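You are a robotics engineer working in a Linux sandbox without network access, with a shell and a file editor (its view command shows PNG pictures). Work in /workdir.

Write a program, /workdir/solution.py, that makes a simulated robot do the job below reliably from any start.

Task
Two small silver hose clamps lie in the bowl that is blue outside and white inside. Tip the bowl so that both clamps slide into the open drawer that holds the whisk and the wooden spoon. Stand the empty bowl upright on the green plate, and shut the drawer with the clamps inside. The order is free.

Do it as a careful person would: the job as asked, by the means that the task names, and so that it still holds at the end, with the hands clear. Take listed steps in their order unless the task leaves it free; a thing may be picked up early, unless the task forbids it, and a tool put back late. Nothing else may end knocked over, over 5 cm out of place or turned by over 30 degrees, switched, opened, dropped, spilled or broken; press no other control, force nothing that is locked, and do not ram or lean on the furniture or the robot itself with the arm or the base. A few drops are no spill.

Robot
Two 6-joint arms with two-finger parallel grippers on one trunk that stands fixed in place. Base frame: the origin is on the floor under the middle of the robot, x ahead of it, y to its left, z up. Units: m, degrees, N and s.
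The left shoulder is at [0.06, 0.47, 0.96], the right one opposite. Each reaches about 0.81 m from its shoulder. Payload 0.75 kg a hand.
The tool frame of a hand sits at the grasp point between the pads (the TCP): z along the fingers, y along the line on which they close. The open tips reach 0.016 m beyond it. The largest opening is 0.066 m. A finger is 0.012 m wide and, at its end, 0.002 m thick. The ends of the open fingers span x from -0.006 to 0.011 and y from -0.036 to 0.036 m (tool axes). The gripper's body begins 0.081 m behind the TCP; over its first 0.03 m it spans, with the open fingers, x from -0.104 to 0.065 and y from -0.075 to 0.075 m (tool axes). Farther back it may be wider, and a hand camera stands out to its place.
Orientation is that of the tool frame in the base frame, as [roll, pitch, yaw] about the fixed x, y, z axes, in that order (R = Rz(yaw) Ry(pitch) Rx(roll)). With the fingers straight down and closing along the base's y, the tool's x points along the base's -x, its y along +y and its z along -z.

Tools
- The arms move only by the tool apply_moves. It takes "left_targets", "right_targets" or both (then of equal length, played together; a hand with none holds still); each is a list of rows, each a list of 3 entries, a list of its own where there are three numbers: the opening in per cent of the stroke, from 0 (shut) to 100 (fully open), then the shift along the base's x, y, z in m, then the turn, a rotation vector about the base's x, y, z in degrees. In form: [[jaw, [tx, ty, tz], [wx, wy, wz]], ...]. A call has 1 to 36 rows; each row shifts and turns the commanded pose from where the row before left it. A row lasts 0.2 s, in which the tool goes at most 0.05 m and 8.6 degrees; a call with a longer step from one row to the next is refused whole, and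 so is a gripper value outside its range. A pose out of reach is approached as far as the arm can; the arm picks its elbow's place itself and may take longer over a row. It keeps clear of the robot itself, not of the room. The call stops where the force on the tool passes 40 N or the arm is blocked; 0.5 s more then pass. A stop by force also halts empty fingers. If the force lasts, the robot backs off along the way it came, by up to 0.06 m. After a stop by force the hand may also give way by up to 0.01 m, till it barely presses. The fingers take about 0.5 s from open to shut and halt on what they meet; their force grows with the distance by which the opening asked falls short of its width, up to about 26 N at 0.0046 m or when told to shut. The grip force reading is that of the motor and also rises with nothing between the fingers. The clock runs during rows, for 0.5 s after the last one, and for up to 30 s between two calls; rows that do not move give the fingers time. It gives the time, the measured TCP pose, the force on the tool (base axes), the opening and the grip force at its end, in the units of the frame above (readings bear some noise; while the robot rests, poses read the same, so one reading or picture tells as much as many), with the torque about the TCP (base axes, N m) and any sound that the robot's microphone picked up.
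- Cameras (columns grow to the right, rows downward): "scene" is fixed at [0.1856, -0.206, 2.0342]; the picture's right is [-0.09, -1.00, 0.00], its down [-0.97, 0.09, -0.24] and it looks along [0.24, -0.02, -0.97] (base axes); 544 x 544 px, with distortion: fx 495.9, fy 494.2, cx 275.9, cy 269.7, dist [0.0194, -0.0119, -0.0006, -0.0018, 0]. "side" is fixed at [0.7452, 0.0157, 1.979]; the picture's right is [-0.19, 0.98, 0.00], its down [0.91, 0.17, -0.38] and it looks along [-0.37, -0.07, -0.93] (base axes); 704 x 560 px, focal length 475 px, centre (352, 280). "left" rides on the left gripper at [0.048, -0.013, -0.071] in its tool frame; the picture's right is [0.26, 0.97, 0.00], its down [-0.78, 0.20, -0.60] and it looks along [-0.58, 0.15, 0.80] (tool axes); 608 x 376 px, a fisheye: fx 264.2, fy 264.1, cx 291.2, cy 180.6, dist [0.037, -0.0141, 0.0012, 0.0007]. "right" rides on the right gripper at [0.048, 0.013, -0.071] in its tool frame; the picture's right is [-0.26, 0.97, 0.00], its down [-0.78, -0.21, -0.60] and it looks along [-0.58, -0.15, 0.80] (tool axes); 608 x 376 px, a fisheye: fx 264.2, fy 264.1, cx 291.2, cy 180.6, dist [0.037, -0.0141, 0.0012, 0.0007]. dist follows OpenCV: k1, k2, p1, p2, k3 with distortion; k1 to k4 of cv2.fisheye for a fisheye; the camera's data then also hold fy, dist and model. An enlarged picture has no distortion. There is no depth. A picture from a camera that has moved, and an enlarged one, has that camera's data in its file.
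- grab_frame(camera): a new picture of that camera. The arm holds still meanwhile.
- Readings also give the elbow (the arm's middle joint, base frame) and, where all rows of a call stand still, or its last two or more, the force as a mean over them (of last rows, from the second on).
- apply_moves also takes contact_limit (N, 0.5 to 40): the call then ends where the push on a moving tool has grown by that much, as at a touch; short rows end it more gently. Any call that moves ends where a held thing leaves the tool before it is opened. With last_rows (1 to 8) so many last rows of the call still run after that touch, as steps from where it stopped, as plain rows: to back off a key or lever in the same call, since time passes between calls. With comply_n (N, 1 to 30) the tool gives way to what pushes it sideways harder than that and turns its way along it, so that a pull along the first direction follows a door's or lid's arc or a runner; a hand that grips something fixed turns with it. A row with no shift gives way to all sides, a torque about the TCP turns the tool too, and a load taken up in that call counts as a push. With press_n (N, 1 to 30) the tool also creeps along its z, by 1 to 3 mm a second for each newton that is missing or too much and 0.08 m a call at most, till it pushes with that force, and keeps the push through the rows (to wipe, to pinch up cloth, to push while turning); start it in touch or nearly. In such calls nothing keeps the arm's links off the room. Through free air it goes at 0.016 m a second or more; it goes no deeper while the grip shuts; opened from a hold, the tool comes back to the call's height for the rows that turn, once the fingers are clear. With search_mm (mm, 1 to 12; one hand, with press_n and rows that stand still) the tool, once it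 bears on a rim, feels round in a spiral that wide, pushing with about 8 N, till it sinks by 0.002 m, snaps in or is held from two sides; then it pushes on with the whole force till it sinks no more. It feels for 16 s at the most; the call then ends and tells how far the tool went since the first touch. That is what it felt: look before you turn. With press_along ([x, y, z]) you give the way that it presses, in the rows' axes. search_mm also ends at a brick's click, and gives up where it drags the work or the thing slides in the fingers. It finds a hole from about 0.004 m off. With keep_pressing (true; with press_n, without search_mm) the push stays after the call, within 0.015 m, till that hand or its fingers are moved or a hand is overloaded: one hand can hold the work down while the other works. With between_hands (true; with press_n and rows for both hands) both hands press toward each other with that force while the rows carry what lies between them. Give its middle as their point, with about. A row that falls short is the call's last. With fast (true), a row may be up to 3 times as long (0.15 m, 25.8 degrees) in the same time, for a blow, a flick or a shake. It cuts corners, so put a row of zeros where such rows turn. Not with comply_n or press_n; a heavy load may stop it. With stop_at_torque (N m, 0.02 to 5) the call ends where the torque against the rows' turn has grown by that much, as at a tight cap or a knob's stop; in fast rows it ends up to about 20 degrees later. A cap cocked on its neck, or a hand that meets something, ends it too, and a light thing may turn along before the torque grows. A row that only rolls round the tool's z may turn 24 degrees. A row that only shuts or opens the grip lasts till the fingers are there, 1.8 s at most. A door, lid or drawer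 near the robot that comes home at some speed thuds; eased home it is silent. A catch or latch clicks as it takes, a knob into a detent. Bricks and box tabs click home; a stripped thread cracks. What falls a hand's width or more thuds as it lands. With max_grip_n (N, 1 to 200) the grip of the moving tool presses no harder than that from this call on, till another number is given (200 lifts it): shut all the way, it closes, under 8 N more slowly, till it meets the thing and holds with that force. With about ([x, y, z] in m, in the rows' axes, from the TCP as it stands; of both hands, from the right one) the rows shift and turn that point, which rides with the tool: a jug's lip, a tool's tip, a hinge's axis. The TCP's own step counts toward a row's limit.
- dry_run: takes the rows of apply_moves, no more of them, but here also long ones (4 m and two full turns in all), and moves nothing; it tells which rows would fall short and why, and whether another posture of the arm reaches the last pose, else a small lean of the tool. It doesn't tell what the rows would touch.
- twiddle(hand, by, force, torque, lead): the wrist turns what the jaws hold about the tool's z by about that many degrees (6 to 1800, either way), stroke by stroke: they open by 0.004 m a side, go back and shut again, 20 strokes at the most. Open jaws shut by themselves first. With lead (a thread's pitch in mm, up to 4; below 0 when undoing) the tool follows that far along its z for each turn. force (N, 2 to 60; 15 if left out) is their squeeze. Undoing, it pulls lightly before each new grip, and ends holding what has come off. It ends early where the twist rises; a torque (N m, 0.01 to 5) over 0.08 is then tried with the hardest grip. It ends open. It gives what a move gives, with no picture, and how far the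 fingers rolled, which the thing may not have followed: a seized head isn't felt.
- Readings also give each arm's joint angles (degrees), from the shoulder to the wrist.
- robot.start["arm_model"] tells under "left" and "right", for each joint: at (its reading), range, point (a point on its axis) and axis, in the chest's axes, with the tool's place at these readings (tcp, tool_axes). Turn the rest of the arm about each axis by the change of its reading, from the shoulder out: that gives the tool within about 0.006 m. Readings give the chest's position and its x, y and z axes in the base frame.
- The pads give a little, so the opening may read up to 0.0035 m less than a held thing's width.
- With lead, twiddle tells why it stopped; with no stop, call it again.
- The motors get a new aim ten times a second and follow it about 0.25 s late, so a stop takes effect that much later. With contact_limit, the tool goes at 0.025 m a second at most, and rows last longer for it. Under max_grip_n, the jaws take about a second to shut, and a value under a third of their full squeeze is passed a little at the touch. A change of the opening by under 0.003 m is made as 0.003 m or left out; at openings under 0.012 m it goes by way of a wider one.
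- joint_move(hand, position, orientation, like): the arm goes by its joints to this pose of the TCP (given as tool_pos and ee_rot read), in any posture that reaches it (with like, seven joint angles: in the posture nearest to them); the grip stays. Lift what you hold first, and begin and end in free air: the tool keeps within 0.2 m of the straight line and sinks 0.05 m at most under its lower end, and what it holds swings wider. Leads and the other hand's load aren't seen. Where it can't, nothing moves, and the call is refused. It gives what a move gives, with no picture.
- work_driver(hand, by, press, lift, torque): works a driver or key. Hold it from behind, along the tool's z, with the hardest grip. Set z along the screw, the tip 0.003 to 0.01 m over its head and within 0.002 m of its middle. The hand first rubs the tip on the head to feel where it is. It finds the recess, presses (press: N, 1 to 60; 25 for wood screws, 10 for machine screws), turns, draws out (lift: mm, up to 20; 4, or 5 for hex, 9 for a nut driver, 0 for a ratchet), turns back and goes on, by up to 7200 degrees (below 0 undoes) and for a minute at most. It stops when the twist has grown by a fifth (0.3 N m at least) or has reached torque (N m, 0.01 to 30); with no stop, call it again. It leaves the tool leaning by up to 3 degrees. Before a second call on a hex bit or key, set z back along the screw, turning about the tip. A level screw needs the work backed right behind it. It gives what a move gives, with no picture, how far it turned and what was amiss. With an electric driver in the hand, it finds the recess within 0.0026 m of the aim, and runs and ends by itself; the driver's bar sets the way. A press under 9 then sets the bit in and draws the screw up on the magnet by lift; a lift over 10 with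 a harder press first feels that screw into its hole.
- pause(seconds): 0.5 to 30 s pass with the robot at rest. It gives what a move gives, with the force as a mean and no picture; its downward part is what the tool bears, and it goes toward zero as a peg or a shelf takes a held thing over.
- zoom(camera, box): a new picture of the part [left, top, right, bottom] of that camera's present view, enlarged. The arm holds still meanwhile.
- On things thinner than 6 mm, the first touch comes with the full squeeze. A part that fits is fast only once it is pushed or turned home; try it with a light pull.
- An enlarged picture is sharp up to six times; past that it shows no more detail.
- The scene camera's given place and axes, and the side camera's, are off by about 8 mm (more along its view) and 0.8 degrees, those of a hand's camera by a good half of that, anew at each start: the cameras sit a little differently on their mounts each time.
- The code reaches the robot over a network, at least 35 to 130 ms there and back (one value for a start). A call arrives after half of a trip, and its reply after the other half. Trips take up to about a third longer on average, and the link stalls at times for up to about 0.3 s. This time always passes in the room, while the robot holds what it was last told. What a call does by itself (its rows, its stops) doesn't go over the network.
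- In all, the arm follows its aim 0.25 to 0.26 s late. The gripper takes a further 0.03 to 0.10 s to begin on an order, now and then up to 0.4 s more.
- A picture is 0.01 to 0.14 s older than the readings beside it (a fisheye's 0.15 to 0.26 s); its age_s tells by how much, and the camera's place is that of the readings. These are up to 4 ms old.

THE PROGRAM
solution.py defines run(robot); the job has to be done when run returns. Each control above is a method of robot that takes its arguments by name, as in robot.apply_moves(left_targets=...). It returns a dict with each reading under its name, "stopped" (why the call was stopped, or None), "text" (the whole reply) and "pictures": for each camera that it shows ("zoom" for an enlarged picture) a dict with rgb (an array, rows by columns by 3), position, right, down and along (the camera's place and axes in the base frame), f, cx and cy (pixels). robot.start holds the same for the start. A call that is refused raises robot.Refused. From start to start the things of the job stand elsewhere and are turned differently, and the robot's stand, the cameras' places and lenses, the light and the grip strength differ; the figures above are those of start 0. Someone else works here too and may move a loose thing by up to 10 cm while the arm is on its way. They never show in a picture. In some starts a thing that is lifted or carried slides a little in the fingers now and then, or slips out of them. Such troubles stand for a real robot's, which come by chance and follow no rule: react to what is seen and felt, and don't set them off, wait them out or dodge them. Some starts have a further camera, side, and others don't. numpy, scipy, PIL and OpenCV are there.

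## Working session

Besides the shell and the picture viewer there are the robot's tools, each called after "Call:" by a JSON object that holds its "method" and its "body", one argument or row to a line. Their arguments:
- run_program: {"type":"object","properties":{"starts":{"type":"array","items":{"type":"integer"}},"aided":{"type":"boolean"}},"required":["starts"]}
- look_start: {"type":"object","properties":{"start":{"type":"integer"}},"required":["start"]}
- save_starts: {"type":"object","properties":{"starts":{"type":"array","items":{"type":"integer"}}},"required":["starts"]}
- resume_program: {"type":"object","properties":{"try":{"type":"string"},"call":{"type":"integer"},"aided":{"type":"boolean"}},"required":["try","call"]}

Start 0 reads:
clock: 0.0
left_tool_pos: [0.3002, 0.4706, 1.1599]
left_ee_rot: [-179.9, -0.4, 180.0]
left_wrist_force: [-0.1, 0.1, -0.3]
left_wrist_torque: [-0.01, -0.03, -0.01]
left_finger_gap: 0.066
left_gripper_force: 0.1
left_joint angles: [-0.2, -19.2, 0.0, 90.3, 0.1, 109.3, -0.2]
left_elbow: [0.0179, 0.47, 1.2629]
right_tool_pos: [0.3048, -0.2872, 1.1644]
right_ee_rot: [-179.7, -0.3, -179.9]
right_wrist_force: [0.1, -0.1, 1.0]
right_wrist_torque: [0.04, -0.02, -0.02]
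right_finger_gap: 0.066
right_gripper_force: 0.1
right_joint angles: [36.8, -6.7, 0.0, 77.4, 0.0, 109.7, 36.6]
right_elbow: [0.0791, -0.4561, 1.2649]
chest position: [-0.0001, -0.0, 0.96]
chest axes: [[1.0, 0.0, 0.0], [0.0, 1.0, 0.0], [0.0, 0.0, 1.0]]
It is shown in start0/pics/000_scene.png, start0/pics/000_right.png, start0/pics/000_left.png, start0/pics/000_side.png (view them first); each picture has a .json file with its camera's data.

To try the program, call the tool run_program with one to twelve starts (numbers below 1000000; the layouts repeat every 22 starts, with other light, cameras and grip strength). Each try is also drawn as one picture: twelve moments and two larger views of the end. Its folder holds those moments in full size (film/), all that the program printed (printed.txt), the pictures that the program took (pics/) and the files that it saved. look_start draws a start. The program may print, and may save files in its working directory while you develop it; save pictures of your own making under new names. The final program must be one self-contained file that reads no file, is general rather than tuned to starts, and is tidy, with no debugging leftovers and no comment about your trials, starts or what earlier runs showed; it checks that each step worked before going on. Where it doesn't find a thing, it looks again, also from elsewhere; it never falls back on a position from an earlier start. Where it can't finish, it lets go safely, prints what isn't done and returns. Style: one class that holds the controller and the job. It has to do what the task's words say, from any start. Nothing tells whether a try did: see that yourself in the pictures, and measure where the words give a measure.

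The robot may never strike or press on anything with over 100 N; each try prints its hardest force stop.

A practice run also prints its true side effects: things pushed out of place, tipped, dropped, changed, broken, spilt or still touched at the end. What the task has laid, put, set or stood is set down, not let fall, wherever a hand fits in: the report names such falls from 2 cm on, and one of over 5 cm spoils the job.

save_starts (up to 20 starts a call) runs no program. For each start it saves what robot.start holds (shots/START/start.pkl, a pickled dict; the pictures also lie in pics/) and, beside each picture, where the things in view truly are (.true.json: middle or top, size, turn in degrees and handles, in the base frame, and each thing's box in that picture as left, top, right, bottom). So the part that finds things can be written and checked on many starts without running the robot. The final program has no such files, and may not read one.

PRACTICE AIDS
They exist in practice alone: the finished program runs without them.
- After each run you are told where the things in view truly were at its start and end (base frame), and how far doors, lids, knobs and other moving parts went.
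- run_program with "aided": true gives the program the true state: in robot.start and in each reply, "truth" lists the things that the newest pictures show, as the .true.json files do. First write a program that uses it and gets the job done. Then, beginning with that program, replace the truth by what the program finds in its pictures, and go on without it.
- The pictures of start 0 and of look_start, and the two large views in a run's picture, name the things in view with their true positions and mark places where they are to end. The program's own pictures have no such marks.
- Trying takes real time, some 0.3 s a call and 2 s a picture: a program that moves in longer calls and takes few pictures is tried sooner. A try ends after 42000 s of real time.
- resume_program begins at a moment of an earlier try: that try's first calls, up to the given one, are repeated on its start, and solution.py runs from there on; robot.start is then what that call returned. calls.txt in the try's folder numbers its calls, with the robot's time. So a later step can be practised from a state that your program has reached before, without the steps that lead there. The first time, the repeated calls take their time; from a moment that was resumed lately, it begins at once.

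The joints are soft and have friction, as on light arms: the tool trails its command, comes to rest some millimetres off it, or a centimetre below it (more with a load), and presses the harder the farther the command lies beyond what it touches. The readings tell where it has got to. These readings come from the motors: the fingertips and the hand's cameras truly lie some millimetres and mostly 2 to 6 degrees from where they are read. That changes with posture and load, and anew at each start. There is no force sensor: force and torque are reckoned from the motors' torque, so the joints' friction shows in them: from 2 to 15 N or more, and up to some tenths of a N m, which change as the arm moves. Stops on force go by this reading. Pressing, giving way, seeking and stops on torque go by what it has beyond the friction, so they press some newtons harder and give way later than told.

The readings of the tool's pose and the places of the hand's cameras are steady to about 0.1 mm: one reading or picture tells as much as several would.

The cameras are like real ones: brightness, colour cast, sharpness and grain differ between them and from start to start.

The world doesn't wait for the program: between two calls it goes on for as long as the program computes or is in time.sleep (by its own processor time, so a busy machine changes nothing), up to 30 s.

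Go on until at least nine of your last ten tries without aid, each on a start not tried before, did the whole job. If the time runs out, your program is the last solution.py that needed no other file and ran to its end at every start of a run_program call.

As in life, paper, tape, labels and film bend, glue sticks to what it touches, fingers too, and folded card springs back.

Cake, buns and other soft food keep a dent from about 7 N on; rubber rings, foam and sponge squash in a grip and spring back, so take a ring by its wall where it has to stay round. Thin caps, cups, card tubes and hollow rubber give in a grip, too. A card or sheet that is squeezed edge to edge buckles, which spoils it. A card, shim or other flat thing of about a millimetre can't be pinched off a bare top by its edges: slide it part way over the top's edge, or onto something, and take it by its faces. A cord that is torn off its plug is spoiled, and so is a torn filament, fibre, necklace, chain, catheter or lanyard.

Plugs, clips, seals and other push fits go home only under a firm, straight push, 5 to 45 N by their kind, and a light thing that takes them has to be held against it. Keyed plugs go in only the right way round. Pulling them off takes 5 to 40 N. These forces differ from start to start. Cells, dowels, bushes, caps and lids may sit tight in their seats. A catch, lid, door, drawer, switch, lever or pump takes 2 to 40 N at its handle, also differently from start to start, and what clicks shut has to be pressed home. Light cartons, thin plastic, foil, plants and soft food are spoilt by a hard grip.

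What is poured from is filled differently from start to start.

```bash
cd /workdir; ls -laR . | head -60; cat start0/pics/*.json; nproc; python3 -V; python3 -c "import cv2, scipy, numpy; print(cv2.__version__, scipy.__version__, numpy.__version__)"
```

```text
.:
total 16
drwxr-xr-x  4 agent agent 4096 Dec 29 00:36 .
drwxr-xr-x 22 root  root  4096 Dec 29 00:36 ..
drwxr-xr-x  2 agent agent 4096 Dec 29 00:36 pics
drwxr-xr-x  3 agent agent 4096 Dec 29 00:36 start0

./pics:
total 8
drwxr-xr-x 2 agent agent 4096 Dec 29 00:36 .
drwxr-xr-x 4 agent agent 4096 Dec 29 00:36 ..

./start0:
total 12
drwxr-xr-x 3 agent agent 4096 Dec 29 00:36 .
drwxr-xr-x 4 agent agent 4096 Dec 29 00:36 ..
drwxr-xr-x 2 agent agent 4096 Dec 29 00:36 pics

./start0/pics:
total 1720
drwxr-xr-x 2 agent agent   4096 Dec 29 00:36 .
drwxr-xr-x 3 agent agent   4096 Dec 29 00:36 ..
-rw-r--r-- 1 agent agent    271 Jan  1  1970 000_left.json
-rw-r--r-- 1 agent agent 307207 Jan  1  1970 000_left.png
-rw-r--r-- 1 agent agent    275 Jan  1  1970 000_right.json
-rw-r--r-- 1 agent agent 341316 Jan  1  1970 000_right.png
-rw-r--r-- 1 agent agent    279 Jan  1  1970 000_scene.json
-rw-r--r-- 1 agent agent 469790 Jan  1  1970 000_scene.png
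-rw-r--r-- 1 agent agent    197 Jan  1  1970 000_side.json
-rw-r--r-- 1 agent agent 608531 Jan  1  1970 000_side.png
{"position": [0.2523, 0.4577, 1.2318], "right": [-0.2541, 0.9672, 0.0017], "down": [0.78, 0.2039, 0.5916], "along": [0.5719, 0.1516, -0.8062], "f": 264.2, "cx": 291.2, "cy": 180.6, "fy": 264.1, "dist": [0.037, -0.0141, 0.0012, 0.0007], "model": "fisheye", "age_s": 0.199}{"position": [0.2564, -0.2738, 1.2349], "right": [0.2563, 0.9666, -0.0048], "down": [0.7784, -0.2034, 0.5939], "along": [0.573, -0.1559, -0.8046], "f": 264.2, "cx": 291.2, "cy": 180.6, "fy": 264.1, "dist": [0.037, -0.0141, 0.0012, 0.0007], "model": "fisheye", "age_s": 0.183}{"position": [0.1856, -0.206, 2.0342], "right": [-0.0922, -0.9957, 0.0], "down": [-0.9675, 0.0896, -0.2364], "along": [0.2354, -0.0218, -0.9717], "f": 495.9, "cx": 275.9, "cy": 269.7, "fy": 494.2, "dist": [0.0194, -0.0119, -0.0006, -0.0018, 0], "model": "radial", "age_s": 0.028}{"position": [0.7452, 0.0157, 1.979], "right": [-0.1861, 0.9825, 0.0], "down": [0.9095, 0.1722, -0.3784], "along": [-0.3718, -0.0704, -0.9257], "f": 474.7, "cx": 352.0, "cy": 280.0, "age_s": 0.031}2
Python 3.13.15
4.12.0 1.16.1 2.3.5
```

View /workdir/start0/pics/000_scene.png

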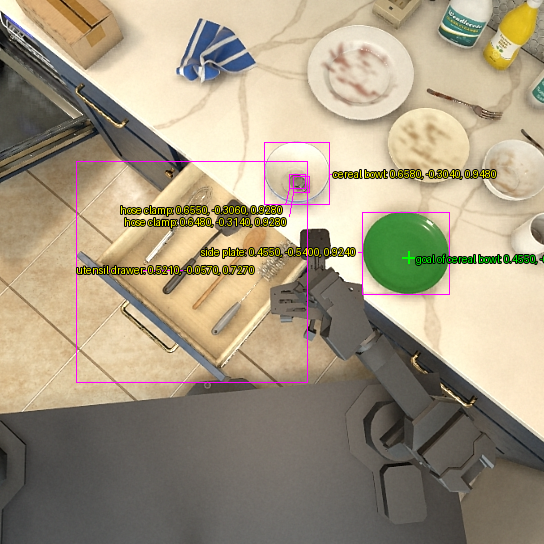

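View /workdir/start0/pics/000_side.png

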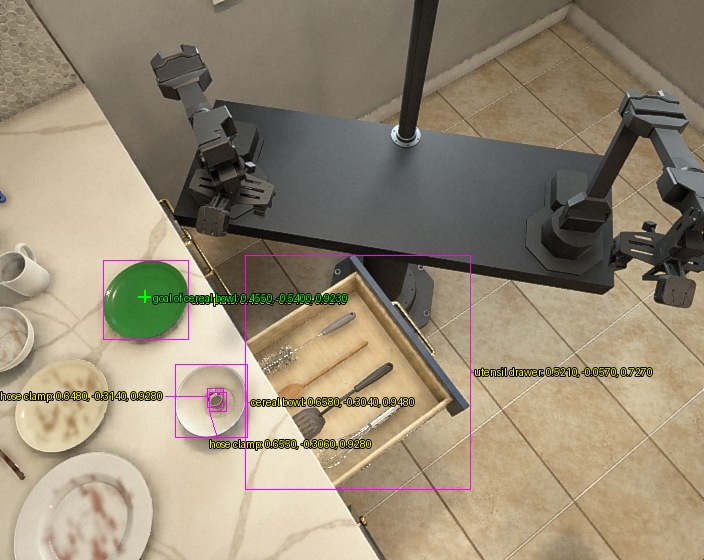

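View /workdir/start0/pics/000_left.png

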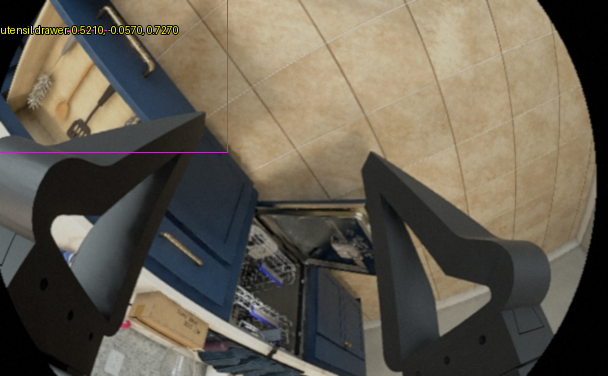

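View /workdir/start0/pics/000_right.png

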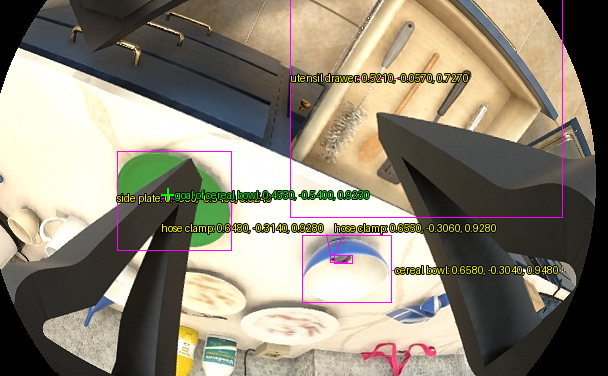

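Call:
{"method": "save_starts", "body": {
  "starts": [0,1,2,3,4,5,6,7,8,9,10,11,12,13,14,15,16,17,18,19]
}}

```text
shots/0: start.pkl, pics/000_scene.true.json, pics/000_right.true.json, pics/000_left.true.json, pics/000_side.true.json
shots/1: start.pkl, pics/000_scene.true.json, pics/000_right.true.json, pics/000_left.true.json, pics/000_side.true.json
shots/2: start.pkl, pics/000_scene.true.json, pics/000_right.true.json, pics/000_left.true.json, pics/000_side.true.json
shots/3: start.pkl, pics/000_scene.true.json, pics/000_right.true.json, pics/000_left.true.json, pics/000_side.true.json
shots/4: start.pkl, pics/000_scene.true.json, pics/000_right.true.json, pics/000_left.true.json, pics/000_side.true.json
shots/5: start.pkl, pics/000_scene.true.json, pics/000_right.true.json, pics/000_left.true.json, pics/000_side.true.json
shots/6: start.pkl, pics/000_scene.true.json, pics/000_right.true.json, pics/000_left.true.json, pics/000_side.true.json
shots/7: start.pkl, pics/000_scene.true.json, pics/000_right.true.json, pics/000_left.true.json, pics/000_side.true.json
shots/8: start.pkl, pics/000_scene.true.json, pics/000_right.true.json, pics/000_left.true.json, pics/000_side.true.json
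shots/9: start.pkl, pics/000_scene.true.json, pics/000_right.true.json, pics/000_left.true.json, pics/000_side.true.json
shots/10: start.pkl, pics/000_scene.true.json, pics/000_right.true.json, pics/000_left.true.json, pics/000_side.true.json
shots/11: start.pkl, pics/000_scene.true.json, pics/000_right.true.json, pics/000_left.true.json, pics/000_side.true.json
shots/12: start.pkl, pics/000_scene.true.json, pics/000_right.true.json, pics/000_left.true.json, pics/000_side.true.json
shots/13: start.pkl, pics/000_scene.true.json, pics/000_right.true.json, pics/000_left.true.json, pics/000_side.true.json
shots/14: start.pkl, pics/000_scene.true.json, pics/000_right.true.json, pics/000_left.true.json, pics/000_side.true.json
shots/15: start.pkl, pics/000_scene.true.json, pics/000_right.true.json, pics/000_left.true.json, pics/000_side.true.json
shots/16: start.pkl, pics/000_scene.true.json, pics/000_right.true.json, pics/000_left.true.json, pics/000_side.true.json
shots/17: start.pkl, pics/000_scene.true.json, pics/000_right.true.json, pics/000_left.true.json, pics/000_side.true.json
shots/18: start.pkl, pics/000_scene.true.json, pics/000_right.true.json, pics/000_left.true.json, pics/000_side.true.json
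shots/19: start.pkl, pics/000_scene.true.json, pics/000_right.true.json, pics/000_left.true.json, pics/000_side.true.json
```

Call:
{"method": "save_starts", "body": {
  "starts": [20,21,22,23,24,25,26,27,28,29,30,31,32,33,34,35,36,37,38,39]
}}

```text
shots/20: start.pkl, pics/000_scene.true.json, pics/000_right.true.json, pics/000_left.true.json, pics/000_side.true.json
shots/21: start.pkl, pics/000_scene.true.json, pics/000_right.true.json, pics/000_left.true.json, pics/000_side.true.json
shots/22: start.pkl, pics/000_scene.true.json, pics/000_right.true.json, pics/000_left.true.json, pics/000_side.true.json
shots/23: start.pkl, pics/000_scene.true.json, pics/000_right.true.json, pics/000_left.true.json, pics/000_side.true.json
shots/24: start.pkl, pics/000_scene.true.json, pics/000_right.true.json, pics/000_left.true.json, pics/000_side.true.json
shots/25: start.pkl, pics/000_scene.true.json, pics/000_right.true.json, pics/000_left.true.json, pics/000_side.true.json
shots/26: start.pkl, pics/000_scene.true.json, pics/000_right.true.json, pics/000_left.true.json, pics/000_side.true.json
shots/27: start.pkl, pics/000_scene.true.json, pics/000_right.true.json, pics/000_left.true.json, pics/000_side.true.json
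shots/28: start.pkl, pics/000_scene.true.json, pics/000_right.true.json, pics/000_left.true.json, pics/000_side.true.json
shots/29: start.pkl, pics/000_scene.true.json, pics/000_right.true.json, pics/000_left.true.json, pics/000_side.true.json
shots/30: start.pkl, pics/000_scene.true.json, pics/000_right.true.json, pics/000_left.true.json, pics/000_side.true.json
shots/31: start.pkl, pics/000_scene.true.json, pics/000_right.true.json, pics/000_left.true.json, pics/000_side.true.json
shots/32: start.pkl, pics/000_scene.true.json, pics/000_right.true.json, pics/000_left.true.json, pics/000_side.true.json
shots/33: start.pkl, pics/000_scene.true.json, pics/000_right.true.json, pics/000_left.true.json, pics/000_side.true.json
shots/34: start.pkl, pics/000_scene.true.json, pics/000_right.true.json, pics/000_left.true.json, pics/000_side.true.json
shots/35: start.pkl, pics/000_scene.true.json, pics/000_right.true.json, pics/000_left.true.json, pics/000_side.true.json
shots/36: start.pkl, pics/000_scene.true.json, pics/000_right.true.json, pics/000_left.true.json, pics/000_side.true.json
shots/37: start.pkl, pics/000_scene.true.json, pics/000_right.true.json, pics/000_left.true.json, pics/000_side.true.json
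shots/38: start.pkl, pics/000_scene.true.json, pics/000_right.true.json, pics/000_left.true.json, pics/000_side.true.json
shots/39: start.pkl, pics/000_scene.true.json, pics/000_right.true.json, pics/000_left.true.json, pics/000_side.true.json
```

```bash
cd /workdir; ls shots/0/pics; cat shots/0/pics/000_scene.true.json; echo; python3 -c "
import pickle,numpy as np
d=pickle.load(open('shots/0/start.pkl','rb'))
for k,v in d.items():
    if k=='pictures':
        for c,p in v.items(): print(c,{a:(b.shape if hasattr(b,'shape') and a=='rgb' else b) for a,b in p.items()})
    else: print(repr(k),v)
"
python3 -c "
from PIL import Image, ImageDraw
for part in range(4):
    W=Image.new('RGB',(544*3,544*2))
    for i in range(6):
        s=part*6+i
        im=Image.open(f'shots/{s}/pics/000_scene.png'); print(s,im.size)
        im=im.resize((544,544)); ImageDraw.Draw(im).text((5,5),str(s),fill=(255,0,0))
        W.paste(im,((i%3)*544,(i//3)*544))
    W.save(f'pics/m{part}.png')
"
```

```text
000_left.json
000_left.png
000_left.true.json
000_right.json
000_right.png
000_right.true.json
000_scene.json
000_scene.png
000_scene.true.json
000_side.json
000_side.png
000_side.true.json
{"time_s": 0.0, "things": [{"name": "cereal bowl", "centre": [0.658, -0.304, 0.948], "size": [0.15, 0.148, 0.068], "yaw": -135.0, "tilt": 0, "foot_top_z": [0.914, 0.982], "box": [264, 142, 329, 204]}, {"name": "utensil drawer", "top": [0.55, -0.086, 0.701], "size": [0.378, 0.4], "yaw": -135.0}, {"name": "hose clamp", "centre": [0.655, -0.306, 0.928], "size": [0.039, 0.031, 0.012], "yaw": -135.0, "tilt": 0, "foot_top_z": [0.922, 0.934], "box": [289, 174, 305, 188]}, {"name": "hose clamp", "centre": [0.648, -0.314, 0.928], "size": [0.039, 0.031, 0.012], "yaw": -135.0, "tilt": 0, "foot_top_z": [0.922, 0.934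], "box": [293, 176, 309, 192]}, {"name": "side plate", "centre": [0.455, -0.54, 0.924], "size": [0.2, 0.197, 0.02], "yaw": -21.0, "tilt": 0, "foot_top_z": [0.914, 0.934], "box": [362, 212, 449, 294]}, {"name": "utensil drawer", "centre": [0.521, -0.057, 0.727], "handles": [[0.351, 0.112, 0.748]], "moves": "slides", "axis": [-0.71, 0.71, 0.0], "now": 0.38, "shut_open": [0.0, 0.42], "box": [76, 161, 307, 382]}]}
'stopped' None
'text' clock: 0.0
left_tool_pos: [0.3002, 0.4706, 1.1599]
left_ee_rot: [-179.9, -0.4, 180.0]
left_wrist_force: [-0.1, 0.1, -0.3]
left_wrist_torque: [-0.01, -0.03, -0.01]
left_finger_gap: 0.066
left_gripper_force: 0.1
left_joint angles: [-0.2, -19.2, 0.0, 90.3, 0.1, 109.3, -0.2]
left_elbow: [0.0179, 0.47, 1.2629]
right_tool_pos: [0.3048, -0.2872, 1.1644]
right_ee_rot: [-179.7, -0.3, -179.9]
right_wrist_force: [0.1, -0.1, 1.0]
right_wrist_torque: [0.04, -0.02, -0.02]
right_finger_gap: 0.066
right_gripper_force: 0.1
right_joint angles: [36.8, -6.7, 0.0, 77.4, 0.0, 109.7, 36.6]
right_elbow: [0.0791, -0.4561, 1.2649]
chest position: [-0.0001, -0.0, 0.96]
chest axes: [[1.0, 0.0, 0.0], [0.0, 1.0, 0.0], [0.0, 0.0, 1.0]]
'clock' 0.0
'left_tool_pos' [0.3002, 0.4706, 1.1599]
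'left_ee_rot' [-179.9, -0.4, 180.0]
'left_wrist_force' [-0.1, 0.1, -0.3]
'left_wrist_torque' [-0.01, -0.03, -0.01]
'left_finger_gap' 0.066
'left_gripper_force' 0.1
'left_joint angles' [-0.2, -19.2, 0.0, 90.3, 0.1, 109.3, -0.2]
'left_elbow' [0.0179, 0.47, 1.2629]
'right_tool_pos' [0.3048, -0.2872, 1.1644]
'right_ee_rot' [-179.7, -0.3, -179.9]
'right_wrist_force' [0.1, -0.1, 1.0]
'right_wrist_torque' [0.04, -0.02, -0.02]
'right_finger_gap' 0.066
'right_gripper_force' 0.1
'right_joint angles' [36.8, -6.7, 0.0, 77.4, 0.0, 109.7, 36.6]
'right_elbow' [0.0791, -0.4561, 1.2649]
'chest position' [-0.0001, -0.0, 0.96]
'chest axes' [[1.0, 0.0, 0.0], [0.0, 1.0, 0.0], [0.0, 0.0, 1.0]]
scene {'position': array([ 0.1856, -0.206 ,  2.0342]), 'right': array([-0.0922, -0.9957,  0.    ]), 'down': array([-0.9675,  0.0896, -0.2364]), 'along': array([ 0.2354, -0.0218, -0.9717]), 'f': 495.9, 'cx': 275.9, 'cy': 269.7, 'fy': 494.2, 'dist': array([ 0.0194, -0.0119, -0.0006, -0.0018,  0.    ]), 'model': 'radial', 'age_s': 0.028, 'rgb': (544, 544, 3)}
right {'position': array([ 0.2564, -0.2738,  1.2349]), 'right': array([ 0.2563,  0.9666, -0.0048]), 'down': array([ 0.7784, -0.2034,  0.5939]), 'along': array([ 0.573 , -0.1559, -0.8046]), 'f': 264.2, 'cx': 291.2, 'cy': 180.6, 'fy': 264.1, 'dist': array([ 0.037 , -0.0141,  0.0012,  0.0007]), 'model': 'fisheye', 'age_s': 0.183, 'rgb': (376, 608, 3)}
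left {'position': array([0.2523, 0.4577, 1.2318]), 'right': array([-0.2541,  0.9672,  0.0017]), 'down': array([0.78  , 0.2039, 0.5916]), 'along': array([ 0.5719,  0.1516, -0.8062]), 'f': 264.2, 'cx': 291.2, 'cy': 180.6, 'fy': 264.1, 'dist': array([ 0.037 , -0.0141,  0.0012,  0.0007]), 'model': 'fisheye', 'age_s': 0.199, 'rgb': (376, 608, 3)}
side {'position': array([0.7452, 0.0157, 1.979 ]), 'right': array([-0.1861,  0.9825,  0.    ]), 'down': array([ 0.9095,  0.1722, -0.3784]), 'along': array([-0.3718, -0.0704, -0.9257]), 'f': 474.7, 'cx': 352.0, 'cy': 280.0, 'age_s': 0.031, 'rgb': (560, 704, 3)}
'arm_model' {'left': {'at': [-0.17, -19.15, 0.0, 90.29, 0.06, 109.3, -0.22], 'range': [[-175.0, 175.0], [-104.0, 70.0], [0.0, 0.0], [2.0, 178.0], [-175.0, 175.0], [-105.0, 126.0], [-175.0, 175.0]], 'point': [[0.06, 0.47, -0.048], [0.06, 0.47, 0.0], [0.06, 0.47, 0.0], [0.0178, 0.4699, 0.3029], [0.2071, 0.4704, 0.3676], [0.3017, 0.4707, 0.3999], [0.3009, 0.4706, 0.2952]], 'axis': [[0.0, 0.0, -1.0], [-0.003, 1.0, 0.0], [0.0, 0.0, 0.0], [-0.003, 1.0, 0.0], [-0.9463, -0.0029, -0.3233], [-0.0027, 1.0, -0.001], [0.0077, 0.0011, 1.0]], 'slides': [False, False, False, False, False, False, False], 'tcp': [0.3003, 0.4705, 0.2002], 'tool_axes': [[-1.0, 0.0003, 0.0069], [0.0003, 1.0, -0.0011], [-0.0069, -0.0011, -1.0]]}, 'right': {'at': [36.75, -6.74, 0.0, 77.42, -0.02, 109.74, 36.65], 'range': [[-175.0, 175.0], [-104.0, 70.0], [0.0, 0.0], [2.0, 178.0], [-175.0, 175.0], [-105.0, 126.0], [-175.0, 175.0]], 'point': [[0.06, -0.47, -0.0481], [0.06, -0.47, 0.0], [0.06, -0.47, 0.0], [0.0792, -0.4557, 0.3049], [0.2304, -0.3428, 0.3711], [0.306, -0.2863, 0.4042], [0.3054, -0.2868, 0.2994]], 'axis': [[0.0, 0.0, 1.0], [-0.5984, 0.8012, 0.0], [0.0, 0.0, 0.0], [-0.5984, 0.8012, 0.0], [0.7561, 0.5647, 0.3309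], [-0.5983, 0.8013, -0.0004], [-0.0057, -0.0047, -1.0]], 'slides': [False, False, False, False, False, False, False], 'tcp': [0.3049, -0.2872, 0.2044], 'tool_axes': [[-1.0, -0.0009, 0.0049], [-0.0009, 1.0, -0.0047], [-0.0049, -0.0047, -1.0]]}}
0 (544, 544)
1 (544, 544)
2 (544, 544)
3 (544, 544)
4 (544, 544)
5 (544, 544)
6 (544, 544)
7 (544, 544)
8 (544, 544)
9 (544, 544)
10 (544, 544)
11 (544, 544)
12 (544, 544)
13 (544, 544)
14 (544, 544)
15 (544, 544)
16 (544, 544)
17 (544, 544)
18 (544, 544)
19 (544, 544)
20 (544, 544)
21 (544, 544)
22 (544, 544)
23 (544, 544)
```

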